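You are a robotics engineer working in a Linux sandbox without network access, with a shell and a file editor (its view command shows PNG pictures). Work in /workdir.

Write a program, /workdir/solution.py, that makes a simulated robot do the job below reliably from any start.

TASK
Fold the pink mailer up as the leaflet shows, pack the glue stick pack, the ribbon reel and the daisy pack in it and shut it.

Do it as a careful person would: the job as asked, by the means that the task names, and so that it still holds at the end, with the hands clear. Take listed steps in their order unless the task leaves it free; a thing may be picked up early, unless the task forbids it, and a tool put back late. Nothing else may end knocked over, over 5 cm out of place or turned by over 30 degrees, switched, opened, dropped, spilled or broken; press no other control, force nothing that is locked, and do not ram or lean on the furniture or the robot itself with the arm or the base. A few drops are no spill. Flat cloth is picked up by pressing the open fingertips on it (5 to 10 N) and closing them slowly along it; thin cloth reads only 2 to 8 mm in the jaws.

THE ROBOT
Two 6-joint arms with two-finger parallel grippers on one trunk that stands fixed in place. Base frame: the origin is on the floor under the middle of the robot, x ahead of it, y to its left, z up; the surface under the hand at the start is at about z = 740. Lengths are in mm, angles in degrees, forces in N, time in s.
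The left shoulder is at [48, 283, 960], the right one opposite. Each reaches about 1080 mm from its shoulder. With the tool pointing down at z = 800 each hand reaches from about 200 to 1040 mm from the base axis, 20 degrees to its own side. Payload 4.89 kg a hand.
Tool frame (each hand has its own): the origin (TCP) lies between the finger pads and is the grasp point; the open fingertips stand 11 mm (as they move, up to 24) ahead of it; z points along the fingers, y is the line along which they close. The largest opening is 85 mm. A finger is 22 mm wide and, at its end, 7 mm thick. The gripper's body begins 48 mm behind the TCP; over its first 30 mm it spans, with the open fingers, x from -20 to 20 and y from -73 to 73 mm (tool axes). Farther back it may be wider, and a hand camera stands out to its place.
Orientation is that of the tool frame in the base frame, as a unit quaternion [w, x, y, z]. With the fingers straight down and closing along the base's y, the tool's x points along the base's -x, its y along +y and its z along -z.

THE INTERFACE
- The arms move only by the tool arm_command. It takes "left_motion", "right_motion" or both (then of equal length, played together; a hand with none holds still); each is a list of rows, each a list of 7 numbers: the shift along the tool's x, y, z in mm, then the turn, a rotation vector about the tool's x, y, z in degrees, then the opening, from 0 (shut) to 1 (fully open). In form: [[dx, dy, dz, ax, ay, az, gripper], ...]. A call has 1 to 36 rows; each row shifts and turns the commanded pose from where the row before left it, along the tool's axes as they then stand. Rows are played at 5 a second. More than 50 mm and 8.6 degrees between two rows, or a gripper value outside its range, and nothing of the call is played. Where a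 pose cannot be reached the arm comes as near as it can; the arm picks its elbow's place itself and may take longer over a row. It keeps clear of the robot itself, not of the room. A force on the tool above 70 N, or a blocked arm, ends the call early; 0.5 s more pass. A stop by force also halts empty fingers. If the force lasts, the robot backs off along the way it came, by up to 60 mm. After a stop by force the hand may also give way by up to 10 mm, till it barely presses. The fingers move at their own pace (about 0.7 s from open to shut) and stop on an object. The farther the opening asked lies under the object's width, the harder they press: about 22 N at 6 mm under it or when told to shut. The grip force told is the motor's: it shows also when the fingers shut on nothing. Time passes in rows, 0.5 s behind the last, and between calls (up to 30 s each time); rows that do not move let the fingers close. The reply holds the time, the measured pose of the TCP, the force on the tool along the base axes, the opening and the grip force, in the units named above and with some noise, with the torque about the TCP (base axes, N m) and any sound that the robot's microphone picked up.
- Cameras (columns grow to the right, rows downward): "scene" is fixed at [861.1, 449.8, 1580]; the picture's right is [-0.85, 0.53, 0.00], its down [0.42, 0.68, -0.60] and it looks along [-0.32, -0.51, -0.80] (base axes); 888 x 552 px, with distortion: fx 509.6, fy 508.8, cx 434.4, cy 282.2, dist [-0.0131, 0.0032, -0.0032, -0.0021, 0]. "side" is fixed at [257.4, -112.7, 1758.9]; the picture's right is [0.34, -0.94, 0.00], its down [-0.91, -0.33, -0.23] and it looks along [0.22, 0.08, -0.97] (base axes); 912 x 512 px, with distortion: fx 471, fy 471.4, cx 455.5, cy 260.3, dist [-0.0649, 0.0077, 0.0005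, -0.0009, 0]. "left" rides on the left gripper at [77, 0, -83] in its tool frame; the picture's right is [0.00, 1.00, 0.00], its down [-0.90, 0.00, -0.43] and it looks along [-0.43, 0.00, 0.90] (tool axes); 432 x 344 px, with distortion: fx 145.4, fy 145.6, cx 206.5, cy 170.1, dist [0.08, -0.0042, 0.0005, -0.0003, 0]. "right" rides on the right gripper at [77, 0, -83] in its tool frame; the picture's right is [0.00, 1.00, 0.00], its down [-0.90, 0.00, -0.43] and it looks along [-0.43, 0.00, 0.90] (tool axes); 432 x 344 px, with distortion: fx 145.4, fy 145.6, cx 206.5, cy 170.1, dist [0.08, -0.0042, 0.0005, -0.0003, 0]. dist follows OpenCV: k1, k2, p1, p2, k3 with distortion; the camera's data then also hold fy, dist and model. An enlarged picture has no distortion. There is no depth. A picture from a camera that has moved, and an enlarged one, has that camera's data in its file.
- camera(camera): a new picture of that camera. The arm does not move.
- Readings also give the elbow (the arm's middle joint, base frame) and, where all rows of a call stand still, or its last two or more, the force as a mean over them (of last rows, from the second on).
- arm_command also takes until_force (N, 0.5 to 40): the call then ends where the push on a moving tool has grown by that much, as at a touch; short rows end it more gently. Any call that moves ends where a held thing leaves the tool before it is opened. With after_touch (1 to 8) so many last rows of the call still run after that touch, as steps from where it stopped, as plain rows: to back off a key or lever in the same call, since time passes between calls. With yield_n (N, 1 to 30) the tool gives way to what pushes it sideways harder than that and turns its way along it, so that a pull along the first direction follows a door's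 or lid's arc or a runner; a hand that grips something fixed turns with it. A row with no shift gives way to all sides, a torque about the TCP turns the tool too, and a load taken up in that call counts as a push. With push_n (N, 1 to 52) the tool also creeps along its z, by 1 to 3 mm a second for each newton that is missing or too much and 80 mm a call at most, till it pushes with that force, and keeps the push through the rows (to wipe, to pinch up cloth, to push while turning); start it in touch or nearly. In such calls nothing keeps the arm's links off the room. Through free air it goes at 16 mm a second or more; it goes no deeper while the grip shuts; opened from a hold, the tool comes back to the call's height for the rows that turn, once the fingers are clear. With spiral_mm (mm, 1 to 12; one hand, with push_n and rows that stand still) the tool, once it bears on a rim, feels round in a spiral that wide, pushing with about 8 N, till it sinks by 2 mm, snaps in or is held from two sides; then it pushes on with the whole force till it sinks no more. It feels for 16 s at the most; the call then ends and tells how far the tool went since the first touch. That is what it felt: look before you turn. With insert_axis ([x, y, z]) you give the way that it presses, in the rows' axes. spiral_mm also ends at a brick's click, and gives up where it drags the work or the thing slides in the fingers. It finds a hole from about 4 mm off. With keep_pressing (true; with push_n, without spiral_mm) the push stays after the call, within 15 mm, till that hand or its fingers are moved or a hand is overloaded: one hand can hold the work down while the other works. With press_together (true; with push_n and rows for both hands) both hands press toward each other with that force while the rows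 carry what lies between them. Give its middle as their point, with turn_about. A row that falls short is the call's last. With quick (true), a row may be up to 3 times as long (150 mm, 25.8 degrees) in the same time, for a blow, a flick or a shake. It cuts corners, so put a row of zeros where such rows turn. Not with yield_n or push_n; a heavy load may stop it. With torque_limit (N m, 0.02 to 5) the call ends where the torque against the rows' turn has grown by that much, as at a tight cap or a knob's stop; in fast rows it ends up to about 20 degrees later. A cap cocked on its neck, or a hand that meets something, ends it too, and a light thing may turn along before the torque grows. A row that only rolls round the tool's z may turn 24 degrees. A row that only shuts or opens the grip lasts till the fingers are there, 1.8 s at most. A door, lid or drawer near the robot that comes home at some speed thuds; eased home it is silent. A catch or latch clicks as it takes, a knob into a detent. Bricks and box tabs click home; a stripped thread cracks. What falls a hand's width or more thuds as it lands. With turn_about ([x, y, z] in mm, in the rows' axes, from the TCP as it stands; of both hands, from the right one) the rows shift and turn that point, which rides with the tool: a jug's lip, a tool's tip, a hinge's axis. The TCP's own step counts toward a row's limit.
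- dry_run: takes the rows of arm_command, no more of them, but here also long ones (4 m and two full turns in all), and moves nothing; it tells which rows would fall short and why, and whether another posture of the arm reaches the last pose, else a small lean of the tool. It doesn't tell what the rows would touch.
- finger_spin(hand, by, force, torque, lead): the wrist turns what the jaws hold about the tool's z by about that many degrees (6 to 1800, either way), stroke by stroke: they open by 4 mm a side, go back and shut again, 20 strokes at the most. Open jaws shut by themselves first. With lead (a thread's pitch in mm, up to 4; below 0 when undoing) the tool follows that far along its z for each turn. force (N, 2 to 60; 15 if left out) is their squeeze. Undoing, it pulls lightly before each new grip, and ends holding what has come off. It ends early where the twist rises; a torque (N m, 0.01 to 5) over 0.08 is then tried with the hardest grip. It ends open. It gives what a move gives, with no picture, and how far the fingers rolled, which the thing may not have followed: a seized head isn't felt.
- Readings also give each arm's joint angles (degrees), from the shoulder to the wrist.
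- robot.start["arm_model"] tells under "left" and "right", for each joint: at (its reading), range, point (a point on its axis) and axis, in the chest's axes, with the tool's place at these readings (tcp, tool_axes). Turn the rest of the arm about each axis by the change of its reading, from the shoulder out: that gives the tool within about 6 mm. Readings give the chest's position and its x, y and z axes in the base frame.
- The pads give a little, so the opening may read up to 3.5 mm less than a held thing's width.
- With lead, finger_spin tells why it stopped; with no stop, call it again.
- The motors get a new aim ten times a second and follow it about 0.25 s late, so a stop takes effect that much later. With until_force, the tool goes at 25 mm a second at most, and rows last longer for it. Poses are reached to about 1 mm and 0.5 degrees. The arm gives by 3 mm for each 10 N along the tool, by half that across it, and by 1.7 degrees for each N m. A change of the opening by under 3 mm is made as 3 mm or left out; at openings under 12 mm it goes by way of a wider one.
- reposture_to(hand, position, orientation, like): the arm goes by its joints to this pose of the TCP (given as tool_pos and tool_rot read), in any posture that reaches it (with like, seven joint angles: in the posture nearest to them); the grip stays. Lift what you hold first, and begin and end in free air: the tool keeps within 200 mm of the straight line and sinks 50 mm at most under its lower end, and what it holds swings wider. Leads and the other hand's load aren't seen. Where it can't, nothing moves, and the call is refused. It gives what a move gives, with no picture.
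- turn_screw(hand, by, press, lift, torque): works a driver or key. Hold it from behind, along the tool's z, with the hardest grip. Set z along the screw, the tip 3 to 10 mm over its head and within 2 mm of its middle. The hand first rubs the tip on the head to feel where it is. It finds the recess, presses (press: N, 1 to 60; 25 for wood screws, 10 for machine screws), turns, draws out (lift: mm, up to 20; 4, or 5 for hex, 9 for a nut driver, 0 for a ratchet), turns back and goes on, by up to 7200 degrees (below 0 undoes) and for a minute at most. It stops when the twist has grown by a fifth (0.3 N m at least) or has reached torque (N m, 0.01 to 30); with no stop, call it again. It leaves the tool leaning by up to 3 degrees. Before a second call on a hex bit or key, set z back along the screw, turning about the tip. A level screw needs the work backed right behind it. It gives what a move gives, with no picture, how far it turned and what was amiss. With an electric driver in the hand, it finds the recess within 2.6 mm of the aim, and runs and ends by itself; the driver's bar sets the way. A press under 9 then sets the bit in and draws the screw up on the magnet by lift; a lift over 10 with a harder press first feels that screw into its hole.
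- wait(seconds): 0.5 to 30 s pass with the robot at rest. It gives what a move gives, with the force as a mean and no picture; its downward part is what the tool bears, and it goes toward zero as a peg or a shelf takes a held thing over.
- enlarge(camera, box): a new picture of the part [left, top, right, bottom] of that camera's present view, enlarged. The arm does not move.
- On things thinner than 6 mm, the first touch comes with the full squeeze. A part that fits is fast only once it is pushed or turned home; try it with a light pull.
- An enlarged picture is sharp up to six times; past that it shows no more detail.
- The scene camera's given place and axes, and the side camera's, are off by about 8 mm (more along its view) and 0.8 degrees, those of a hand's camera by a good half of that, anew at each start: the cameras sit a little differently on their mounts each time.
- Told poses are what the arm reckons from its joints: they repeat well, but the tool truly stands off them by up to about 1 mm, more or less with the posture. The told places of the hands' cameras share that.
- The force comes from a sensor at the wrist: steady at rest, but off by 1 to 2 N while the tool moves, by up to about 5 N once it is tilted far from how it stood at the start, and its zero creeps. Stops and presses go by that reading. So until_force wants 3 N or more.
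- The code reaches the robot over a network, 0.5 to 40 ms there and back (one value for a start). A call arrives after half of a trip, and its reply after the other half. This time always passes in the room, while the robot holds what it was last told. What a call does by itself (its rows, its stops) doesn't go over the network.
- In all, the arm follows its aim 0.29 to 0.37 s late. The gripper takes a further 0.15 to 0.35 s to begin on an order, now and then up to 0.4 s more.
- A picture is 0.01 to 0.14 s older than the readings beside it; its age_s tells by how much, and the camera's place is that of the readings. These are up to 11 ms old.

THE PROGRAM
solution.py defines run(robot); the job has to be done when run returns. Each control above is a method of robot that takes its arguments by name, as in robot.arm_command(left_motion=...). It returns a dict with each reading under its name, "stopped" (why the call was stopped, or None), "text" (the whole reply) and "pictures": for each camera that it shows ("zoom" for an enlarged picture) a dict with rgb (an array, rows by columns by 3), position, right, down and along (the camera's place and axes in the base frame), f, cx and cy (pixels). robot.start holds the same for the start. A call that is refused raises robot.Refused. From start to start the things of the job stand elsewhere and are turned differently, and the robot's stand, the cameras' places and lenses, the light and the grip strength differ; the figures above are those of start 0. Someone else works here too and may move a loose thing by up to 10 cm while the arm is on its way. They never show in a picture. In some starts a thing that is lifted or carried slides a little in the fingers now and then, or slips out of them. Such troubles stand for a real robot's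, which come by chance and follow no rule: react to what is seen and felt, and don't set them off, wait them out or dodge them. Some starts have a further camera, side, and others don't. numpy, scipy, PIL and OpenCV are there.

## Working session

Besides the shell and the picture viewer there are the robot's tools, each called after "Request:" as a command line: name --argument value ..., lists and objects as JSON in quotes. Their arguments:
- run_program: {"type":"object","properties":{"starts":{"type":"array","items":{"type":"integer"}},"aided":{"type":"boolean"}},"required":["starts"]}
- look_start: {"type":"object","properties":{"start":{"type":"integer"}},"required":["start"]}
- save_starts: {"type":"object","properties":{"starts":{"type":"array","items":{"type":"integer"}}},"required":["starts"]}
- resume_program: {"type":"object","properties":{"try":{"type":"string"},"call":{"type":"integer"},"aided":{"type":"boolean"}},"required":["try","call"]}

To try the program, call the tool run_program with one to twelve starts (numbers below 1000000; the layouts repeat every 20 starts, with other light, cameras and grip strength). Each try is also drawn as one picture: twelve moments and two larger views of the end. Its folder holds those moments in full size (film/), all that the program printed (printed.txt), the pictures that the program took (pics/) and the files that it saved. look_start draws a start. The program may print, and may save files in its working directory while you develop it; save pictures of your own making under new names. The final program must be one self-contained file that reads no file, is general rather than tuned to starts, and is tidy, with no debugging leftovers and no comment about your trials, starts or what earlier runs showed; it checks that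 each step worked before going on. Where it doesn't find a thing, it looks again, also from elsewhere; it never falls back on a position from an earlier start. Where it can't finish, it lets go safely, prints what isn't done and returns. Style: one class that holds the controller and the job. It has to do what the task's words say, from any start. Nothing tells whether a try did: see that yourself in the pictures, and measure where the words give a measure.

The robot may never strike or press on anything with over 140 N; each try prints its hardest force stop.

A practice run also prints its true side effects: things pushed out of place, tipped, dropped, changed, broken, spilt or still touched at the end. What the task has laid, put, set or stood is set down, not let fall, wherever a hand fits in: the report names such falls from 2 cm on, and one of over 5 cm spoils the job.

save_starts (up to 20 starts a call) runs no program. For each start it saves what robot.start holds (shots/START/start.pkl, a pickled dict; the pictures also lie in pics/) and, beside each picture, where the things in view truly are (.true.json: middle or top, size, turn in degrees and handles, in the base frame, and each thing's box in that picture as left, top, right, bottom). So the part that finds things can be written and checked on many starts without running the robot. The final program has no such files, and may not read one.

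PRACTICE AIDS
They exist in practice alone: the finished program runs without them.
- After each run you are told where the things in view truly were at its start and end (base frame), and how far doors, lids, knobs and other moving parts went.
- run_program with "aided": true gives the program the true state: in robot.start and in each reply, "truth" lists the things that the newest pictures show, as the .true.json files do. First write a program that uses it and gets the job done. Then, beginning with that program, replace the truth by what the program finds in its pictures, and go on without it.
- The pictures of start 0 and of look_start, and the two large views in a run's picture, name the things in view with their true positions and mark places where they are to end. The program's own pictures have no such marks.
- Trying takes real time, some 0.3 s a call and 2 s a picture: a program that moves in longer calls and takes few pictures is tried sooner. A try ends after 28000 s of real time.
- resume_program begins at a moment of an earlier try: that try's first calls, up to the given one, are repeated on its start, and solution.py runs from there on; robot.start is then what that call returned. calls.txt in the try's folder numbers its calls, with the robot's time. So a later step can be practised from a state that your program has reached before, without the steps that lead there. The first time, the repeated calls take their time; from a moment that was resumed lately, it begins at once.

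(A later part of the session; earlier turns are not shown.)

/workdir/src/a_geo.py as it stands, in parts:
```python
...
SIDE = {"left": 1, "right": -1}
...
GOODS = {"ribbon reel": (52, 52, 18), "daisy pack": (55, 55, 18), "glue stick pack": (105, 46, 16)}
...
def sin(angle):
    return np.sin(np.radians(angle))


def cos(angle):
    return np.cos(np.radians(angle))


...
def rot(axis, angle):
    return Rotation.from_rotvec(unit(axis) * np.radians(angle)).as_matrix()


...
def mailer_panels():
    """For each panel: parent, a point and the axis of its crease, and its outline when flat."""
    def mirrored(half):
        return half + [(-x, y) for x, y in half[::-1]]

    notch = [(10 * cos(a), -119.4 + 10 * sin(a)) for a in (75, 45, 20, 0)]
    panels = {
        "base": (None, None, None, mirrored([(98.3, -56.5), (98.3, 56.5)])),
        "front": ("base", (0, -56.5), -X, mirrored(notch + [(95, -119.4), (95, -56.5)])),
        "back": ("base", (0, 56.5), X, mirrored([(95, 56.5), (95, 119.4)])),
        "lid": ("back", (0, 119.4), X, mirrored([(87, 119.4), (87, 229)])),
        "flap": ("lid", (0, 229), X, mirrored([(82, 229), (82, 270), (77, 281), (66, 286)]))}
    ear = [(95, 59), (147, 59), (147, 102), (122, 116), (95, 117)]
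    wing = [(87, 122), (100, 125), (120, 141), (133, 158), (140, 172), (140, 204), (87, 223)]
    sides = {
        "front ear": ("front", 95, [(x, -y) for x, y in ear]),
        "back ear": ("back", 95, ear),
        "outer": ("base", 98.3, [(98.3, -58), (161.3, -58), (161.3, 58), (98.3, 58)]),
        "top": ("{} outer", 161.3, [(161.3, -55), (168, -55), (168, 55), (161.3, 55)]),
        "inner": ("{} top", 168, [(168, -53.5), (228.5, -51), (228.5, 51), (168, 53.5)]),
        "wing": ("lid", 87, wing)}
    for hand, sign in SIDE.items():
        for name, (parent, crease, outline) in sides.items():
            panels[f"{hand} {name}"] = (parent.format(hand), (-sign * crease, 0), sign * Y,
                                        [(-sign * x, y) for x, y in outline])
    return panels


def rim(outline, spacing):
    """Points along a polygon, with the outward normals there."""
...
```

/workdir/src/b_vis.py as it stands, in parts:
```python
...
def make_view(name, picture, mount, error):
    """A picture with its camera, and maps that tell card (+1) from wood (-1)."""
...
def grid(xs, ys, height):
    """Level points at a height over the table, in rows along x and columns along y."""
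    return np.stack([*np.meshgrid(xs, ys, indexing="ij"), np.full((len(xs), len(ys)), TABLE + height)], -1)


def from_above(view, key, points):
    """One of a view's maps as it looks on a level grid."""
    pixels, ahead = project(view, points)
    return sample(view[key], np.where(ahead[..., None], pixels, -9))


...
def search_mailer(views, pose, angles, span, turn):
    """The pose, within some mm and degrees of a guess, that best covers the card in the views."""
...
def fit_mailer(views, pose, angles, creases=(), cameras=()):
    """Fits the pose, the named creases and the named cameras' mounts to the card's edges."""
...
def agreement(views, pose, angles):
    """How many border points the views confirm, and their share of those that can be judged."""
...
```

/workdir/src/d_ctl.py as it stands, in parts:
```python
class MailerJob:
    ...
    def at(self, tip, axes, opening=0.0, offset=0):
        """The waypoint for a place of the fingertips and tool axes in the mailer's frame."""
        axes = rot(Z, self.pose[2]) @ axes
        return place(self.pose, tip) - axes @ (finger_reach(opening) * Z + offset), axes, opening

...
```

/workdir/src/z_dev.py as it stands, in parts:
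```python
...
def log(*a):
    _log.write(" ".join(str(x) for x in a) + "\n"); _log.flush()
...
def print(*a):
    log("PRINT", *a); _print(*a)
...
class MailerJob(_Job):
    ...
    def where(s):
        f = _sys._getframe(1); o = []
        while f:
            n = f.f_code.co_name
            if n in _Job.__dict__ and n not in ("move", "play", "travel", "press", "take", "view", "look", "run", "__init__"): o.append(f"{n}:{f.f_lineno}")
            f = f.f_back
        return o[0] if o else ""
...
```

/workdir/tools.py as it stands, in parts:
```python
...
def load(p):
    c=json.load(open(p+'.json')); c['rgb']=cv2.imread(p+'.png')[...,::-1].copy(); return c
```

Request:
run_program --starts '[207]' --aided true

```text
start 207: the program ran to its end; ended at 36 s after 30 calls; force stops 0; side effects: none; picture: runs/042_start207/film.png
truly, at the start (base frame, mm): pink mailer middle [736.0, -194.0, 741.0], turned -6.0 degrees; glue stick pack middle [640.0, 143.0, 748.0], turned 139.0 degrees; pink mailer inside top [737.0, -190.0, 743.0], turned -6.0 degrees; ribbon reel middle [617.0, -401.0, 749.0], turned -20.0 degrees; daisy pack middle [757.0, -413.0, 749.0], turned -13.0 degrees; pink mailer left lid wing middle [646.0, -8.0, 741.0], turned to 0.0 degrees (shut 90.0, open 0.0); pink mailer left back ear middle [627.0, -95.0, 741.0], turned to 0.0 degrees (shut 90.0, open 0.0); pink mailer lid middle [756.0, -21.0, 741.0], turned to -0.0 degrees (shut 90.0, open 0.0); pink mailer tuck flap middle [765.0, 61.0, 741.0], turned to -0.0 degrees (shut 90.0, open 0.0); pink mailer back wall middle [746.0, -107.0, 741.0], turned to -0.0 degrees (shut 90.0, open 0.0); pink mailer left outer wall middle [607.0, -180.0, 741.0], turned to -0.0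 degrees (shut 90.0, open 0.0); pink mailer left wall top middle [572.0, -176.0, 741.0], turned to -0.0 degrees (shut 90.0, open 0.0); pink mailer left inner wall middle [538.0, -172.0, 741.0], turned to 0.0 degrees (shut 90.0, open 0.0); pink mailer right lid wing middle [865.0, -33.0, 741.0], turned to 0.0 degrees (shut 90.0, open 0.0); pink mailer right back ear middle [865.0, -121.0, 741.0], turned to 0.0 degrees (shut 90.0, open 0.0); pink mailer left front ear middle [607.0, -267.0, 741.0], turned to -0.0 degrees (shut 90.0, open 0.0)
truly, at the end (base frame, mm): pink mailer middle [736.0, -194.0, 741.0], turned -6.0 degrees; glue stick pack middle [640.0, 143.0, 748.0], turned 139.0 degrees; pink mailer inside top [737.0, -190.0, 743.0], turned -6.0 degrees; ribbon reel middle [617.0, -401.0, 749.0], turned -20.0 degrees; daisy pack middle [757.0, -413.0, 749.0], turned -13.0 degrees; pink mailer left front ear middle [607.0, -267.0, 741.0], turned to -0.0 degrees (shut 90.0, open 0.0); pink mailer left inner wall middle [538.0, -172.0, 741.0], turned to 0.0 degrees (shut 90.0, open 0.0); pink mailer left wall top middle [572.0, -176.0, 741.0], turned to -0.0 degrees (shut 90.0, open 0.0); pink mailer left outer wall middle [607.0, -180.0, 741.0], turned to -0.0 degrees (shut 90.0, open 0.0); pink mailer front wall middle [727.0, -281.0, 741.0], turned to 0.0 degrees (shut 90.0, open 0.0); pink mailer left back ear middle [627.0, -95.0, 741.0], turned to 0.0 degrees (shut 90.0, open 0.0)
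truly, parts that move: pink mailer left lid wing turns from 90 (shut) to 0 (open) degrees: 0 at the start, 0 to 0 on the way, 0 at the end; pink mailer left back ear turns from 90 (shut) to 0 (open) degrees: 0 at the start, 0 to 0 on the way, 0 at the end; pink mailer lid turns from 90 (shut) to 0 (open) degrees: -0 at the start, -0 to -0 on the way, -0 at the end; pink mailer tuck flap turns from 90 (shut) to 0 (open) degrees: -0 at the start, -0 to -0 on the way, -0 at the end; pink mailer back wall turns from 90 (shut) to 0 (open) degrees: -0 at the start, -0 to -0 on the way, -0 at the end; pink mailer left outer wall turns from 90 (shut) to 0 (open) degrees: -0 at the start, -0 to -0 on the way, -0 at the end; pink mailer left wall top turns from 90 (shut) to 0 (open) degrees: -0 at the start, -0 to -0 on the way, -0 at the end; pink mailer left inner wall turns from 90 (shut) to 0 (open) degrees: 0 at the start, 0 to 0 on the way, 0 at the end
```

Request:
run_program --starts '[219,210,203,205]' --aided true

```text
start 219: the program ran to its end; ended at 38 s after 30 calls; force stops 0; side effects: none; picture: runs/043_start219/film.png
truly, at the start (base frame, mm): pink mailer middle [677.0, 47.0, 741.0], turned -72.0 degrees; glue stick pack middle [687.0, 349.0, 748.0], turned 138.0 degrees; pink mailer inside top [681.0, 48.0, 743.0], turned -72.0 degrees; ribbon reel middle [729.0, -264.0, 749.0], turned 59.0 degrees; daisy pack middle [937.0, -144.0, 749.0], turned 165.0 degrees; pink mailer left inner wall middle [614.0, 236.0, 741.0], turned to 0.0 degrees (shut 90.0, open 0.0); pink mailer left back ear middle [721.0, 188.0, 741.0], turned to 0.0 degrees (shut 90.0, open 0.0); pink mailer left lid wing middle [808.0, 206.0, 741.0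], turned to 0.0 degrees (shut 90.0, open 0.0); pink mailer left wall top middle [625.0, 203.0, 741.0], turned to 0.0 degrees (shut 90.0, open 0.0); pink mailer left outer wall middle [636.0, 170.0, 741.0], turned to -0.0 degrees (shut 90.0, open 0.0); pink mailer right front ear middle [632.0, -95.0, 741.0], turned to -0.0 degrees (shut 90.0, open 0.0); pink mailer left front ear middle [557.0, 133.0, 741.0], turned to -0.0 degrees (shut 90.0, open 0.0); pink mailer lid middle [842.0, 102.0, 741.0], turned to -0.0 degrees (shut 90.0, open 0.0); pink mailer back wall middle [760.0, 74.0, 741.0], turned to -0.0 degrees (shut 90.0, open 0.0); pink mailer right inner wall middle [740.0, -142.0, 741.0], turned to 0.0 degrees (shut 90.0, open 0.0); pink mailer right wall top middle [729.0, -110.0, 741.0], turned to 0.0 degrees (shut 90.0, open 0.0)
truly, at the end (base frame, mm): pink mailer middle [677.0, 47.0, 741.0], turned -72.0 degrees; glue stick pack middle [687.0, 349.0, 748.0], turned 138.0 degrees; pink mailer inside top [681.0, 48.0, 743.0], turned -72.0 degrees; ribbon reel middle [729.0, -264.0, 749.0], turned 59.0 degrees; daisy pack middle [937.0, -144.0, 749.0], turned 165.0 degrees; pink mailer left inner wall middle [614.0, 236.0, 741.0], turned to 0.0 degrees (shut 90.0, open 0.0); pink mailer left wall top middle [625.0, 203.0, 741.0], turned to 0.0 degrees (shut 90.0, open 0.0); pink mailer left front ear middle [557.0, 133.0, 741.0], turned to -0.0 degrees (shut 90.0, open 0.0); pink mailer left outer wall middle [636.0, 170.0, 741.0], turned to -0.0 degrees (shut 90.0, open 0.0); pink mailer left back ear middle [721.0, 188.0, 741.0], turned to 0.0 degrees (shut 90.0, open 0.0); pink mailer right front ear middle [632.0, -95.0, 741.0], turned to -0.0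 degrees (shut 90.0, open 0.0)
truly, parts that move: pink mailer left inner wall turns from 90 (shut) to 0 (open) degrees: 0 at the start, 0 to 0 on the way, 0 at the end; pink mailer left back ear turns from 90 (shut) to 0 (open) degrees: 0 at the start, 0 to 0 on the way, 0 at the end; pink mailer left lid wing turns from 90 (shut) to 0 (open) degrees: 0 at the start, 0 to 0 on the way, 0 at the end; pink mailer left wall top turns from 90 (shut) to 0 (open) degrees: 0 at the start, 0 to 0 on the way, 0 at the end; pink mailer left outer wall turns from 90 (shut) to 0 (open) degrees: -0 at the start, -0 to -0 on the way, -0 at the end; pink mailer right front ear turns from 90 (shut) to 0 (open) degrees: -0 at the start, -0 to -0 on the way, -0 at the end; pink mailer left front ear turns from 90 (shut) to 0 (open) degrees: -0 at the start, -0 to -0 on the way, -0 at the end; pink mailer lid turns from 90 (shut) to 0 (open) degrees: -0 at the start, -0 to -0 on the way, -0 at the end

start 210: the program ran to its end; ended at 35 s after 30 calls; force stops 0; side effects: none; picture: runs/043_start210/film.png
truly, at the start (base frame, mm): pink mailer middle [532.0, 94.0, 741.0], turned -79.0 degrees; glue stick pack middle [620.0, 480.0, 748.0], turned 128.0 degrees; pink mailer inside top [536.0, 95.0, 743.0], turned -79.0 degrees; ribbon reel middle [684.0, -134.0, 749.0], turned -86.0 degrees; daisy pack middle [701.0, -304.0, 749.0], turned 23.0 degrees; pink mailer left back ear middle [594.0, 228.0, 741.0], turned to 0.0 degrees (shut 90.0, open 0.0); pink mailer left lid wing middle [683.0, 236.0, 741.0], turned to 0.0 degrees (shut 90.0, open 0.0); pink mailer left inner wall middle [494.0, 290.0, 741.0], turned to 0.0 degrees (shut 90.0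, open 0.0); pink mailer left wall top middle [501.0, 256.0, 741.0], turned to 0.0 degrees (shut 90.0, open 0.0); pink mailer right inner wall middle [571.0, -101.0, 741.0], turned to 0.0 degrees (shut 90.0, open 0.0); pink mailer left outer wall middle [507.0, 222.0, 741.0], turned to -0.0 degrees (shut 90.0, open 0.0); pink mailer right wall top middle [564.0, -68.0, 741.0], turned to 0.0 degrees (shut 90.0, open 0.0); pink mailer right outer wall middle [557.0, -33.0, 741.0], turned to -0.0 degrees (shut 90.0, open 0.0); pink mailer right front ear middle [470.0, -40.0, 741.0], turned to -0.0 degrees (shut 90.0, open 0.0); pink mailer back wall middle [619.0, 111.0, 741.0], turned to -0.0 degrees (shut 90.0, open 0.0); pink mailer right back ear middle [640.0, -7.0, 741.0], turned to 0.0 degrees (shut 90.0, open 0.0)
truly, at the end (base frame, mm): pink mailer middle [532.0, 94.0, 741.0], turned -79.0 degrees; glue stick pack middle [620.0, 480.0, 748.0], turned 128.0 degrees; pink mailer inside top [536.0, 95.0, 743.0], turned -79.0 degrees; ribbon reel middle [684.0, -134.0, 749.0], turned -86.0 degrees; daisy pack middle [701.0, -304.0, 749.0], turned 23.0 degrees; pink mailer left inner wall middle [494.0, 290.0, 741.0], turned to 0.0 degrees (shut 90.0, open 0.0); pink mailer left wall top middle [501.0, 256.0, 741.0], turned to 0.0 degrees (shut 90.0, open 0.0); pink mailer left outer wall middle [507.0, 222.0, 741.0], turned to -0.0 degrees (shut 90.0, open 0.0); pink mailer left front ear middle [424.0, 195.0, 741.0], turned to -0.0 degrees (shut 90.0, open 0.0); pink mailer left back ear middle [594.0, 228.0, 741.0], turned to 0.0 degrees (shut 90.0, open 0.0); pink mailer left lid wing middle [683.0, 236.0, 741.0], turned to 0.0 degrees (shut 90.0, open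 0.0); pink mailer right inner wall middle [571.0, -101.0, 741.0], turned to 0.0 degrees (shut 90.0, open 0.0); pink mailer front wall middle [446.0, 77.0, 741.0], turned to 0.0 degrees (shut 90.0, open 0.0); pink mailer back wall middle [619.0, 111.0, 741.0], turned to -0.0 degrees (shut 90.0, open 0.0); pink mailer right wall top middle [564.0, -68.0, 741.0], turned to 0.0 degrees (shut 90.0, open 0.0)
truly, parts that move: pink mailer left back ear turns from 90 (shut) to 0 (open) degrees: 0 at the start, 0 to 0 on the way, 0 at the end; pink mailer left lid wing turns from 90 (shut) to 0 (open) degrees: 0 at the start, 0 to 0 on the way, 0 at the end; pink mailer left inner wall turns from 90 (shut) to 0 (open) degrees: 0 at the start, 0 to 0 on the way, 0 at the end; pink mailer left wall top turns from 90 (shut) to 0 (open) degrees: 0 at the start, 0 to 0 on the way, 0 at the end; pink mailer right inner wall turns from 90 (shut) to 0 (open) degrees: 0 at the start, 0 to 0 on the way, 0 at the end; pink mailer left outer wall turns from 90 (shut) to 0 (open) degrees: -0 at the start, -0 to -0 on the way, -0 at the end; pink mailer right wall top turns from 90 (shut) to 0 (open) degrees: 0 at the start, 0 to 0 on the way, 0 at the end; pink mailer right outer wall turns from 90 (shut) to 0 (open) degrees: -0 at the start, -0 to -0 on the way, -0 at the end

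start 203: the program ran to its end; ended at 35 s after 30 calls; force stops 0; side effects: none; picture: runs/043_start203/film.png
truly, at the start (base frame, mm): pink mailer middle [549.0, -126.0, 741.0], turned -79.0 degrees; glue stick pack middle [639.0, 212.0, 748.0], turned -39.0 degrees; pink mailer inside top [553.0, -125.0, 743.0], turned -79.0 degrees; ribbon reel middle [763.0, -290.0, 749.0], turned 58.0 degrees; daisy pack middle [600.0, -428.0, 749.0], turned -52.0 degrees; pink mailer right inner wall middle [589.0, -321.0, 741.0], turned to 0.0 degrees (shut 90.0, open 0.0); pink mailer left inner wall middle [509.0, 69.0, 741.0], turned to 0.0 degrees (shut 90.0, open 0.0); pink mailer right wall top middle [582.0, -288.0, 741.0], turned to 0.0 degrees (shut 90.0, open 0.0); pink mailer left wall top middle [516.0, 35.0, 741.0], turned to 0.0 degrees (shut 90.0, open 0.0); pink mailer left outer wall middle [523.0, 1.0, 741.0], turned to -0.0 degrees (shut 90.0, open 0.0); pink mailer left back ear middle [610.0, 9.0, 741.0], turned to 0.0 degrees (shut 90.0, open 0.0); pink mailer right outer wall middle [575.0, -254.0, 741.0], turned to -0.0 degrees (shut 90.0, open 0.0); pink mailer right front ear middle [488.0, -261.0, 741.0], turned to -0.0 degrees (shut 90.0, open 0.0); pink mailer left front ear middle [440.0, -26.0, 741.0], turned to -0.0 degrees (shut 90.0, open 0.0); pink mailer left lid wing middle [698.0, 17.0, 741.0], turned to 0.0 degrees (shut 90.0, open 0.0); pink mailer right back ear middle [658.0, -227.0, 741.0], turned to 0.0 degrees (shut 90.0, open 0.0)
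truly, at the end (base frame, mm): pink mailer middle [549.0, -126.0, 741.0], turned -79.0 degrees; glue stick pack middle [628.0, 133.0, 748.0], turned -41.0 degrees; pink mailer inside top [553.0, -125.0, 743.0], turned -79.0 degrees; ribbon reel middle [763.0, -290.0, 749.0], turned 58.0 degrees; daisy pack middle [600.0, -428.0, 749.0], turned -52.0 degrees; pink mailer right front ear middle [488.0, -261.0, 741.0], turned to -0.0 degrees (shut 90.0, open 0.0); pink mailer right inner wall middle [589.0, -321.0, 741.0], turned to 0.0 degrees (shut 90.0, open 0.0); pink mailer right wall top middle [582.0, -288.0, 741.0], turned to 0.0 degrees (shut 90.0, open 0.0); pink mailer right outer wall middle [575.0, -254.0, 741.0], turned to -0.0 degrees (shut 90.0, open 0.0); pink mailer front wall middle [463.0, -144.0, 741.0], turned to 0.0 degrees (shut 90.0, open 0.0); pink mailer right back ear middle [658.0, -227.0, 741.0], turned to 0.0 degrees (shut 90.0, open 0.0); pink mailer left inner wall middle [509.0, 69.0, 741.0], turned to 0.0 degrees (shut 90.0, open 0.0); pink mailer back wall middle [635.0, -109.0, 741.0], turned to -0.0 degrees (shut 90.0, open 0.0); pink mailer right lid wing middle [742.0, -200.0, 741.0], turned to 0.0 degrees (shut 90.0, open 0.0)
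truly, parts that move: pink mailer right inner wall turns from 90 (shut) to 0 (open) degrees: 0 at the start, 0 to 0 on the way, 0 at the end; pink mailer left inner wall turns from 90 (shut) to 0 (open) degrees: 0 at the start, 0 to 0 on the way, 0 at the end; pink mailer right wall top turns from 90 (shut) to 0 (open) degrees: 0 at the start, 0 to 0 on the way, 0 at the end; pink mailer left wall top turns from 90 (shut) to 0 (open) degrees: 0 at the start, 0 to 0 on the way, 0 at the end; pink mailer left outer wall turns from 90 (shut) to 0 (open) degrees: -0 at the start, -0 to -0 on the way, -0 at the end; pink mailer left back ear turns from 90 (shut) to 0 (open) degrees: 0 at the start, 0 to 0 on the way, 0 at the end; pink mailer right outer wall turns from 90 (shut) to 0 (open) degrees: -0 at the start, -0 to -0 on the way, -0 at the end; pink mailer right front ear turns from 90 (shut) to 0 (open) degrees: -0 at the start, -0 to -0 on the way, -0 at the end

start 205: the program ran to its end; ended at 33 s after 30 calls; force stops 0; side effects: none; picture: runs/043_start205/film.png
truly, at the start (base frame, mm): pink mailer middle [525.0, -74.0, 741.0], turned -25.0 degrees; glue stick pack middle [471.0, 274.0, 748.0], turned 81.0 degrees; pink mailer inside top [527.0, -70.0, 743.0], turned -25.0 degrees; ribbon reel middle [449.0, -244.0, 749.0], turned -103.0 degrees; daisy pack middle [652.0, -322.0, 749.0], turned -125.0 degrees; pink mailer lid middle [598.0, 85.0, 741.0], turned to -0.0 degrees (shut 90.0, open 0.0); pink mailer tuck flap middle [633.0, 160.0, 741.0], turned to -0.0 degrees (shut 90.0, open 0.0); pink mailer back wall middle [562.0, 6.0, 741.0], turned to -0.0 degrees (shut 90.0, open 0.0); pink mailer right lid wing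 middle [698.0, 39.0, 741.0], turned to 0.0 degrees (shut 90.0, open 0.0); pink mailer left lid wing middle [498.0, 131.0, 741.0], turned to 0.0 degrees (shut 90.0, open 0.0); pink mailer right back ear middle [670.0, -45.0, 741.0], turned to 0.0 degrees (shut 90.0, open 0.0); pink mailer left back ear middle [452.0, 55.0, 741.0], turned to 0.0 degrees (shut 90.0, open 0.0); pink mailer right outer wall middle [643.0, -128.0, 741.0], turned to -0.0 degrees (shut 90.0, open 0.0); pink mailer left outer wall middle [407.0, -19.0, 741.0], turned to -0.0 degrees (shut 90.0, open 0.0); pink mailer right wall top middle [675.0, -143.0, 741.0], turned to 0.0 degrees (shut 90.0, open 0.0); pink mailer left wall top middle [375.0, -5.0, 741.0], turned to -0.0 degrees (shut 90.0, open 0.0)
truly, at the end (base frame, mm): pink mailer middle [525.0, -74.0, 741.0], turned -25.0 degrees; glue stick pack middle [471.0, 274.0, 748.0], turned 81.0 degrees; pink mailer inside top [527.0, -70.0, 743.0], turned -25.0 degrees; ribbon reel middle [449.0, -244.0, 749.0], turned -103.0 degrees; daisy pack middle [652.0, -322.0, 749.0], turned -125.0 degrees; pink mailer right front ear middle [598.0, -203.0, 741.0], turned to -0.0 degrees (shut 90.0, open 0.0); pink mailer front wall middle [488.0, -153.0, 741.0], turned to 0.0 degrees (shut 90.0, open 0.0); pink mailer left lid wing middle [498.0, 131.0, 741.0], turned to 0.0 degrees (shut 90.0, open 0.0); pink mailer tuck flap middle [633.0, 160.0, 741.0], turned to -0.0 degrees (shut 90.0, open 0.0); pink mailer left front ear middle [380.0, -102.0, 741.0], turned to -0.0 degrees (shut 90.0, open 0.0); pink mailer right outer wall middle [643.0, -128.0, 741.0], turned to -0.0 degrees (shut 90.0, open 0.0); pink mailer right wall top middle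 [675.0, -143.0, 741.0], turned to 0.0 degrees (shut 90.0, open 0.0); pink mailer left back ear middle [452.0, 55.0, 741.0], turned to 0.0 degrees (shut 90.0, open 0.0); pink mailer lid middle [598.0, 85.0, 741.0], turned to -0.0 degrees (shut 90.0, open 0.0); pink mailer right inner wall middle [706.0, -157.0, 741.0], turned to 0.0 degrees (shut 90.0, open 0.0)
truly, parts that move: pink mailer lid turns from 90 (shut) to 0 (open) degrees: -0 at the start, -0 to -0 on the way, -0 at the end; pink mailer tuck flap turns from 90 (shut) to 0 (open) degrees: -0 at the start, -0 to -0 on the way, -0 at the end; pink mailer back wall turns from 90 (shut) to 0 (open) degrees: -0 at the start, -0 to -0 on the way, -0 at the end; pink mailer right lid wing turns from 90 (shut) to 0 (open) degrees: 0 at the start, 0 to 0 on the way, 0 at the end; pink mailer left lid wing turns from 90 (shut) to 0 (open) degrees: 0 at the start, 0 to 0 on the way, 0 at the end; pink mailer right back ear turns from 90 (shut) to 0 (open) degrees: 0 at the start, 0 to 0 on the way, 0 at the end; pink mailer left back ear turns from 90 (shut) to 0 (open) degrees: 0 at the start, 0 to 0 on the way, 0 at the end; pink mailer right outer wall turns from 90 (shut) to 0 (open) degrees: -0 at the start, -0 to -0 on the way, -0 at the end
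```

```bash
cd /workdir && cat runs/042_start207/log.txt; ls runs/042_start207/pics; cat runs/042_start207/calls.txt | head -8; grep -h "~" runs/043*/log.txt
```

```text
[ 734. -194.   -7.] [ 741.3 -134.4  740. ]
[1]  |l -18,365,329 w85.2 |r 24,27,329 w85.2 box 2,0,1,1d
[6]  |l -32,322,249 w85.2 |r -1,64,248 w85.2 box 2,0,1,1d
[11]  |l -356,564,236 |r -256,-249,235 box 2,0,1,1d
[16]  |r -92,-220,148 w84.8 box 2,0,1,1d
[18]  |r -92,-220,78 w84.8 box 2,0,1,1d
[20]  |r -256,-249,235 box 2,0,1,1d
[21]  |r 49,-214,148 w84.8 box 2,0,1,1d
[23]  |r 50,-215,78 w84.8 box 2,0,1,1d
[25]  |r -256,-249,235 box 2,0,1,1d
[26]  |l -135,322,149 w84.8 box 2,0,1,1d
[28]  |l -134,323,78 w84.8 box 2,0,1,1d
[30]  |l -356,564,235 box 2,0,1,1d
000_left.json
000_left.png
000_right.json
000_right.png
000_scene.json
000_scene.png
000_side.json
000_side.png
003_scene.json
003_scene.png
004_right.json
004_right.png
005_left.json
005_left.png
006_side.json
006_side.png
008_scene.json
008_scene.png
009_right.json
009_right.png
010_left.json
010_left.png
011_side.json
011_side.png
013_scene.json
013_scene.png
014_right.json
014_right.png
015_left.json
015_left.png
016_side.json
016_side.png
018_right.json
018_right.png
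020_right.json
020_right.png
024_right.json
024_right.png
026_right.json
026_right.png
030_left.json
030_left.png
032_left.json
032_left.png
1 7.8 s arm_command
2 7.8 s camera
3 7.9 s camera
4 7.9 s camera
5 8.0 s camera
6 11.5 s arm_command
7 11.5 s camera
8 11.6 s camera
     ~ glue stick pack [628.0, 133.0, 748.0] 0
```

```bash
cd /workdir && tail -6 runs/043_start203/log.txt; cat >> vt.py <<'EOF'
def runviews(d):
    """views taken in a dev run, with what was known then"""
    S=pickle.load(open(d+'/shots.pkl','rb')); F=sorted(glob.glob(d+'/pics/*.png')); F=[f for f in F if 'zoom' not in f]
    first=[f for f in F if '/000_' in f]; rest=[f for f in F if '/000_' not in f]; out=[]
    for s in S:
        f=[x for x in first if x.endswith(s['name']+'.png')][0] if s['n']==0 else rest.pop(0)
        assert f.endswith(s['name']+'.png'),(f,s['name'])
        c=json.load(open(f[:-4]+'.json')); c['rgb']=cv2.imread(f)[...,::-1].copy()
        v=make_view(s['name'],c,s['mount'],s['error']); v['shot']=s; v['file']=f; out.append(v)
    return out
def R_(p): return sorted(glob.glob(f'/workdir/runs/{p}'))
EOF
python3 - <<'EOF'
exec(open('/workdir/vt.py').read())
rows=[]
for d in R_('04[23]*'):
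    V=runviews(d); n=len([v for v in V if v['shot']['n']==0]); H=V[-6:]; row=[]
    for i,name in enumerate(GOODS):
        S=[v for v in V[n:2*n] if v['name']==H[2*i]['name']]+[v for v in V[3*n:4*n] if v['name']=='scene']+H[2*i:2*i+2]
        for v in S:
            c=v['shot']['truth'][name]['centre']; g=grid(c[0]-np.arange(-64,64),c[1]-np.arange(-64,64),GOODS[name][2])
            row.append(from_above(v,'rgb',g))
    rows.append(np.hstack(row))
cv2.imwrite('v/g.jpg',np.vstack(rows)[...,::-1])
EOF
```

```text
[23]  |r 306,-16,78 w84.8 box 1,3,1,-2d
[25]  |r 255,-157,235 box 1,3,1,-2d
[26]  |l -308,166,149 w85.1 box 1,3,1,-2d
     ~ glue stick pack [628.0, 133.0, 748.0] 0
[28]  |l -309,166,78 w85.1 box 1,3,1,-2d
[30]  |l -543,26,235 box 1,3,1,-2d[ WARN:0@4.986] global loadsave.cpp:1063 imwrite_ Unsupported depth image for selected encoder is fallbacked to CV_8U.
```

View /workdir/v/g.jpg

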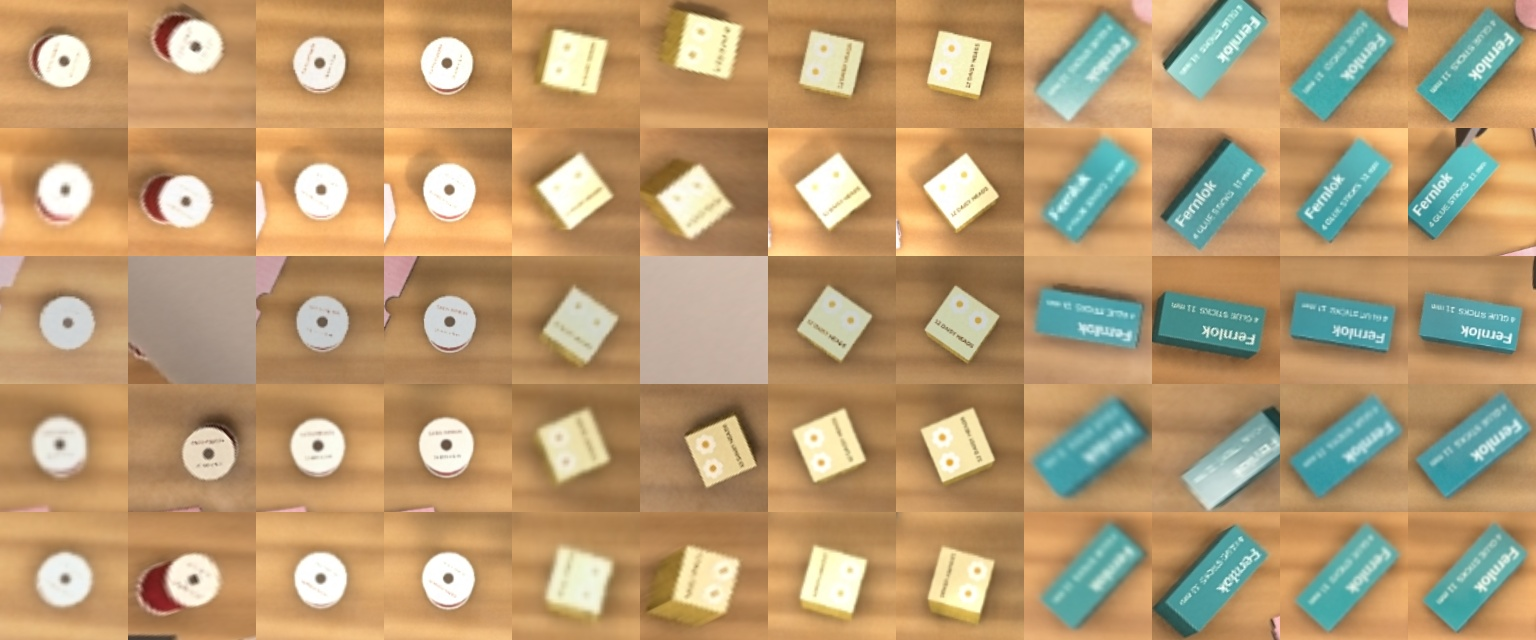

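```bash
cd /workdir && cat > src/c_goods.py <<'EOF'


def top_outline(name):
    """Points round the top face of one of the goods, with their outward normals."""
    a, b = np.array(GOODS[name][:2]) / 2
    if name == "ribbon reel":
        return rim([(a * cos(angle), b * sin(angle)) for angle in range(0, 360, 5)], 2)
    return rim([(a, b), (-a, b), (-a, -b), (a, -b)], 2)


def spot(view, name, centre, span, cell):
    """How well, from 0 to 1, and in what pose a thing's top face is seen within some mm of a point."""
    xs, ys = (c + np.arange(-s - 70, s + 70, cell) for c, s in zip(centre, np.broadcast_to(span, 2)))
    points = grid(xs, ys, GOODS[name][2])
    r, g, b = np.moveaxis(np.log(cv2.GaussianBlur(from_above(view, "rgb", points), (0, 0), 1) + 8), 2, 0)
    slope = np.array(np.gradient(b, cell))
    slope /= np.sqrt(np.sum(slope ** 2, 0) + 0.015 ** 2)
    coloured = g - r > 0.1 if name == "glue stick pack" else (abs(g - r) < 0.17) & (g > np.log(80))
    size = int(30 / cell)
    likely = ((cv2.blur(np.float32(coloured), (size, size)) > 0.6)
              & (cv2.blur(from_above(view, "wood", points), (4 * size, 4 * size)) > 0.15))
    outline, normals = top_outline(name)
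    cells = np.argwhere(likely)
    best = 0, None
    yaws = {"ribbon reel": [0], "daisy pack": np.arange(0, 90, 2 * cell)}.get(name, np.arange(0, 180, 1.5 * cell))
    for yaw in yaws if len(cells) else []:
        turn, middle = rot(Z, yaw)[:2, :2], int(60 / cell)
        index = tuple(np.round(outline @ turn.T / cell).astype(int).T + middle)
        score = 0
        for axis in (0, 1):
            kernel = np.zeros((2 * middle + 1,) * 2, np.float32)
            np.add.at(kernel, index, -(normals @ turn.T)[:, axis] / len(outline))
            score = score + cv2.filter2D(slope[axis], -1, kernel, borderType=cv2.BORDER_CONSTANT)
        i, j = np.unravel_index(np.argmax(score * likely), score.shape)
        if score[i, j] > best[0]:
            best = score[i, j], np.array([xs[i], ys[j], yaw])
    return best
EOF
python3 - <<'EOF'
exec(open('/workdir/vt.py').read())
def err(name,r,T):
    if r[1] is None: return '      none     '
    t=T[name]; per={'ribbon reel':1e-9,'daisy pack':90}.get(name,180)
    return f"{r[0]:.2f} {r[1][0]-t['centre'][0]:4.0f},{r[1][1]-t['centre'][1]:4.0f},{(r[1][2]-t['yaw']+per/2)%per-per/2:3.0f}"
for d in R_('04[23]*'):
    V=runviews(d); n=len([v for v in V if v['shot']['n']==0]); print(d[-3:])
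    t0=time.time()
    for v in V[n:3*n]: print(' ',v['name'].ljust(6),' | '.join(err(name,spot(v,name,(680,0),(380,600),3),v['shot']['truth']) for name in GOODS))
    t1=time.time(); H=V[-6:]
    for k in(0,1): print('  hover ',' | '.join(err(name,spot(H[2*i+k],name,np.array(H[2*i]['shot']['truth'][name]['centre'][:2])+[.4,.3],130,1.5),H[2*i+k]['shot']['truth']) for i,name in enumerate(GOODS)))
    print('  time',round(t1-t0,1),round(time.time()-t1,1))
EOF
```

```text
207
  scene  0.98   18,  -2, -0 | 0.95   19,  -5,  1 | 0.94   16,   0,  0
  right  0.99    3,   1, -0 | 0.95    4,   1,  1 | 0.93   -2,   0,  0
  left   0.65  408, 547, -0 | 0.63  265, 421, -5 | 0.94   -2,   3,  0
  side   0.67  393, 445, -0 | 0.56  265, 469, 43 | 0.95   -5,  18,  0
  scene  0.98   18,  -2, -0 | 0.95   19,  -5,  1 | 0.94   16,   0,  0
  right  0.68    0, 559, -0 | 0.61 -101, 541,-29 | 0.35   31, -27,  5
  left   0.96   -9, -20, -0 | 0.91   -5, -20,  1 | 0.94   -2,   3,  0
  side   0.63  300, 784, -0 | 0.53  331, 202, -5 | 0.95   -5,  18,  0
  hover  0.99    1,   1, -0 | 0.98    1,   1,  1 | 0.97   -2,   3,  0
  hover  0.99    1,   1, -0 | 0.98    1,   1,  1 | 0.96   -0,   3, -2
  time 13.8 2.8
203
  scene  0.98   -8,   7,  0 | 0.95  -10,  10, -2 | 0.93   -4,   0, -2
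  right  0.98    1,  -2,  0 | 0.96    2,   1, -2 | 0.92    5,   0, -2
  left   0.98    1,  13,  0 | 0.75  164, 151, -8 | 0.92    2,  -3, -2
  side   0.94    7,  -8,  0 | 0.71  176, 127,-38 | 0.92    2,  -9, -2
  scene  0.99   -8,   7,  0 | 0.96  -10,  10, -2 | 0.94   -4,   0, -2
  right  0.99   -2,   1,  0 | 0.75  164, 139, 16 | 0.88    2,   0, -2
  left   0.98   -2,  13,  0 | 0.75  161, 148, 22 | 0.94    2,  -6, -2
  side   0.98    1,  -8,  0 | 0.77  167, 127, 16 | 0.83    2, -12,  3
  hover  0.99    1,  -2,  0 | 0.98    1,  -0,  1 | 0.95    3,  -0, -2
  hover  0.99    3,  -2,  0 | 0.98    1,  -0,  1 | 0.91    5,  20,  0
  time 14.1 3.2
205
  scene  0.98   -9,  18, -0 | 0.95  -17,  18, -1 | 0.94   -1,   4,  0
  right  0.98   -3,  -3, -0 | 0.95   -5,  -3, -1 | 0.90   -1, -11,  0
  left   0.97    0,  12, -0 | 0.94   -5,  15, -1 | 0.93    2,   1,  0
  side   0.77   12,-306, -0 | 0.65 -311,  12, 35 | 0.94    8, -14,  0
  scene  0.98   -9,  18, -0 | 0.96  -17,  18, -1 | 0.94   -1,   4,  0
  right  0.98    3,  -3, -0 | 0.73    1,   0, -1 | 0.91    5,  -8,  0
  left   0.96    3,  12, -0 | 0.63   -2,  18, -1 | 0.94    5,  -8,  0
  side   0.73 -108, -69, -0 | 0.96    7, -12, -1 | 0.78  107,-821,-54
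  hover  0.99   -2,  -2, -0 | 0.97   -3,  -2,  2 | 0.95   -0,   3,  0
  hover  0.99   -0,  -2, -0 | 0.97   -3,  -2,  2 | 0.85   -0,   1,  0
  time 12.6 2.9
210
  scene  0.98   -7, -17, -0 | 0.96   -3, -15,  1 | 0.95  -12, -19,  2
  right  0.97    2,   4, -0 | 0.95    3,   3,  1 |       none     
  left   0.97    2,  -8, -0 | 0.94    3, -12,  1 | 0.90    0,   2, -2
  side   0.98    2,   7, -0 | 0.96    3,   9,  1 | 0.93    0,   2, -2
  scene  0.98   -7, -17, -0 | 0.96   -3, -15,  1 | 0.95  -12, -19,  2
  right  0.98   -1,   1, -0 | 0.95   -3,   0,  1 | 0.78   -6,  17, -2
  left   0.97    2,  -8, -0 | 0.92    3,  -9,  1 |       none     
  side   0.98    2,   7, -0 | 0.69  -18, 177, 13 | 0.74  201,  53, 25
  hover  0.99    1,   3, -0 | 0.98    3,   3,  1 | 0.96    3,  -2,  0
  hover  0.99    3,   3, -0 | 0.98    3,   3,  1 | 0.95    3,  -2,  0
  time 11.3 3.2
219
  scene  0.98   -4,  -1,  0 | 0.94   -2,  -1,  3 | 0.94   -1,  -2,  2
  right  0.98   -4,  -1,  0 | 0.93   -5,  -1,  3 | 0.61    5, -38, 82
  left   0.98   -4,  -7,  0 | 0.93   -2, -10, -3 | 0.92    2,  -2,  2
  side   0.98   -7,   8,  0 | 0.94  -11,   5, -3 | 0.94   -4,   1, -3
  scene  0.98   -4,  -1,  0 | 0.94   -2,  -1,  3 | 0.94   -1,  -2,  2
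  right  0.98   -1,  -1,  0 | 0.94    1,  -4,  3 | 0.83   -1, -11, -3
  left   0.96   -7,  -7,  0 | 0.83 -215,-127, 15 | 0.38   38, -32, 38
  side   0.76  200, 125,  0 | 0.94  -11,   5, -3 | 0.69  152, 121, 20
  hover  0.99   -3,  -0,  0 | 0.98   -3,  -0,  0 | 0.97   -2,  -3, -1
  hover  0.99   -2,  -0,  0 | 0.98   -3,  -0,  0 | 0.98   -0,  -3, -1
  time 13.9 3.3
```

```bash
cd /workdir && python3 - <<'EOF'
s=open('src/c_goods.py').read()
a=s.index('    cells = np.argwhere(likely)')
s=s[:a]+'''    yaws = {"ribbon reel": [0], "daisy pack": np.arange(0, 90, 2 * cell)}.get(name, np.arange(0, 180, 1.5 * cell))
    best, reach = (0, None), int(60 / cell)
    for yaw in yaws if likely.any() else []:
        turn = rot(Z, yaw)[:2, :2]
        steps, inward = np.round(turn @ outline.T / cell).astype(int), -turn @ normals.T
        score = 0
        for axis in (0, 1):
            kernel = np.zeros((2 * reach + 1,) * 2, np.float32)
            np.add.at(kernel, tuple(steps + reach), inward[axis])
            score = score + (cv2.filter2D(slope[axis], -1, kernel) * likely)[reach:-reach, reach:-reach]
        i, j = np.add(np.unravel_index(np.argmax(score), score.shape), reach)
        quality = np.mean(np.sum(slope[:, i + steps[0], j + steps[1]] * inward, 0).clip(0) ** 4)
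        if quality > best[0]:
            best = quality, np.array([xs[i], ys[j], yaw])
    return best
'''
open('src/c_goods.py','w').write(s)
s=open('src/a_geo.py').read()
s=s.replace('(82, 229), (82, 270), (77, 281), (66, 286)','(82.5, 229), (82.5, 268), (76, 280), (64, 286)')
s=s.replace('wing = [(87, 122), (100, 125), (120, 141), (133, 158), (140, 172), (140, 204), (87, 223)]','wing = [(87, 122), (101, 124), (121, 139.5), (134.5, 157), (140.6, 172), (140.6, 204), (87, 223)]')
s=s.replace('[(168, -53.5), (228.5, -51), (228.5, 51), (168, 53.5)]','[(168, -54), (229, -51), (229, 51), (168, 54)]')
open('src/a_geo.py','w').write(s)
EOF
python3 - <<'EOF'
exec(open('/workdir/vt.py').read())
def err(name,r,T):
    if r[1] is None: return '      none     '
    t=T[name]; per={'ribbon reel':1e-9,'daisy pack':90}.get(name,180)
    return f"{r[0]:.2f} {r[1][0]-t['centre'][0]:4.0f},{r[1][1]-t['centre'][1]:4.0f},{(r[1][2]-t['yaw']+per/2)%per-per/2:3.0f}"
ims=[]
for d in R_('04[23]*'):
    V=runviews(d); n=len([v for v in V if v['shot']['n']==0]); S=V[n:3*n]
    m=V[0]['shot']['truth']['pink mailer']; t0=time.time()
    pose=search_mailer(S,[620,0,0],{},300,180); t1=time.time()
    pose,_=fit_mailer(S,pose,{},(),[v['name'] for v in V[:n]]); E={v['name']:v['error'] for v in S}
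    print(d[-3:],'pose err',pose-[*m['centre'][:2],m['yaw']],agreement(S,pose,{}),round(t1-t0,1),round(time.time()-t1,1))
    for v in V: v['error']=E[v['name']]
    for v in S[:n]: print(' ',v['name'].ljust(6),' | '.join(err(name,spot(v,name,(680,0),(380,600),3),v['shot']['truth']) for name in GOODS))
    H=V[-6:]
    for k in(0,1): print('  hover ',' | '.join(err(name,spot(H[2*i+k],name,np.array(H[2*i]['shot']['truth'][name]['centre'][:2])+[.4,.3],130,1.5),H[2*i+k]['shot']['truth']) for i,name in enumerate(GOODS)))
    g=grid(np.arange(1200,200,-4),np.arange(800,-800,-4),0); Hs=[v for v in S[:n] if v['name'] in SIDE]
    im=np.where((g[...,1]>0)[...,None],*[from_above(v,'rgb',g) for v in sorted(Hs,key=lambda v:v['name'])]); w=np.max([from_above(v,'wood',g) for v in Hs],0)
    ims.append(np.vstack([im[...,::-1],np.dstack([w*255]*3)]))
cv2.imwrite('v/g.jpg',np.hstack(ims).astype('u1'))
EOF
```

```text
207 pose err [-0.1  1.1 -0.1] (np.int64(1632), np.float64(0.9908925318761385)) 9.8 2.8
  scene  0.94    0,   1, -0 | 0.87    1,   4,  1 | 0.82   -2,   0,  0
  right  0.94    0,   1, -0 | 0.85    1,   1,  1 | 0.79   -2,   0,  0
  left   0.43  399, 550, -0 | 0.44  256, 427,  7 | 0.80   -2,   0,  0
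  side   0.39  396, 430, -0 | 0.37  268, 562, 19 | 0.83   -2,   0,  0
  hover  0.97    1,   1, -0 | 0.94    1,   1,  1 | 0.92   -0,  -0,  0
  hover  0.98    1,   1, -0 | 0.94    1,   1,  1 | 0.93   -0,  -0,  0
203 pose err [ 0.6 -0.9  0.3] (np.int64(1514), np.float64(0.9843953185955787)) 8.6 2.2
  scene  0.94   -2,   1,  0 | 0.86   -1,   4, -2 | 0.79    2,  -3, -2
  right  0.90    1,   1,  0 | 0.87   -1,   1, -2 | 0.76   -1,  -3, -2
  left   0.93   -2,   1,  0 | 0.56  161, 139,-20 | 0.78    2,  -3, -2
  side   0.80    4,   1,  0 | 0.49  170, 139,-26 | 0.75   -1,  -3, -2
  hover  0.96   -0,  -0,  0 | 0.94   -0,  -0,  1 | 0.90    3,  -3, -2
  hover  0.96    1,  -0,  0 | 0.94   -0,   1,  1 | 0.92    5,  13,  0
205 pose err [-0.9 -0.7  0.5] (np.int64(1668), np.float64(0.9613832853025936)) 8.2 1.6
  scene  0.93    0,   0, -0 | 0.87   -2,   3, -1 | 0.82   -1,  -2,  0
  right  0.90    0,   0, -0 | 0.85   -2,   0, -1 | 0.75   -1,  -5,  0
  left   0.91    0,   0, -0 | 0.86   -2,   3, -1 | 0.80   -1,  -2,  0
  side   0.51    9,-294, -0 | 0.50 -200,-219,-37 | 0.82   -1,  -2,  0
  hover  0.96   -0,   1, -0 | 0.93   -0,   1,  2 | 0.92   -0,  -2,  0
  hover  0.97    1,   1, -0 | 0.92   -2,   1,  2 | 0.92   -0,  -2,  0
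210 pose err [ 2.  -0.7 -0.2] (np.int64(1962), np.float64(0.9824737105658488)) 7.8 2.4
  scene  0.92   -1,   1, -0 | 0.87    0,   0,  1 | 0.83    3,  -4, -2
  right  0.91   -1,  -2, -0 | 0.85    0,   0,  1 |       none     
  left   0.91   -1,   1, -0 | 0.83   -3,   3,  1 | 0.69    3,  -4, -2
  side   0.93   -1,  -2, -0 | 0.86    0,   3,  1 | 0.78    3,  -7,  2
  hover  0.97    1,   1, -0 | 0.93    1,   1,  1 | 0.90    1,  -3,  0
  hover  0.98    1,   1, -0 | 0.94    3,   1,  1 | 0.91    1,  -3,  0
219 pose err [-0.5 -1.6  0.6] (np.int64(1970), np.float64(0.9894525364138623)) 8.6 1.6
  scene  0.94   -1,   2,  0 | 0.84   -2,   2,  3 | 0.84   -1,  -5,  2
  right  0.90    2,   2,  0 | 0.80   -2,  -1,  3 | 0.51    2, -38, 78
  left   0.92   -1,   2,  0 | 0.80   -2,   2,  3 | 0.77   -1,  -2,  2
  side   0.93   -1,   2,  0 | 0.84   -2,   2,  3 | 0.82   -1,  -5,  2
  hover  0.96   -0,   1,  0 | 0.92   -0,   1,  0 | 0.92   -0,  -2, -1
  hover  0.97    1,   1,  0 | 0.92   -0,   1,  0 | 0.92   -0,  -2, -1
```

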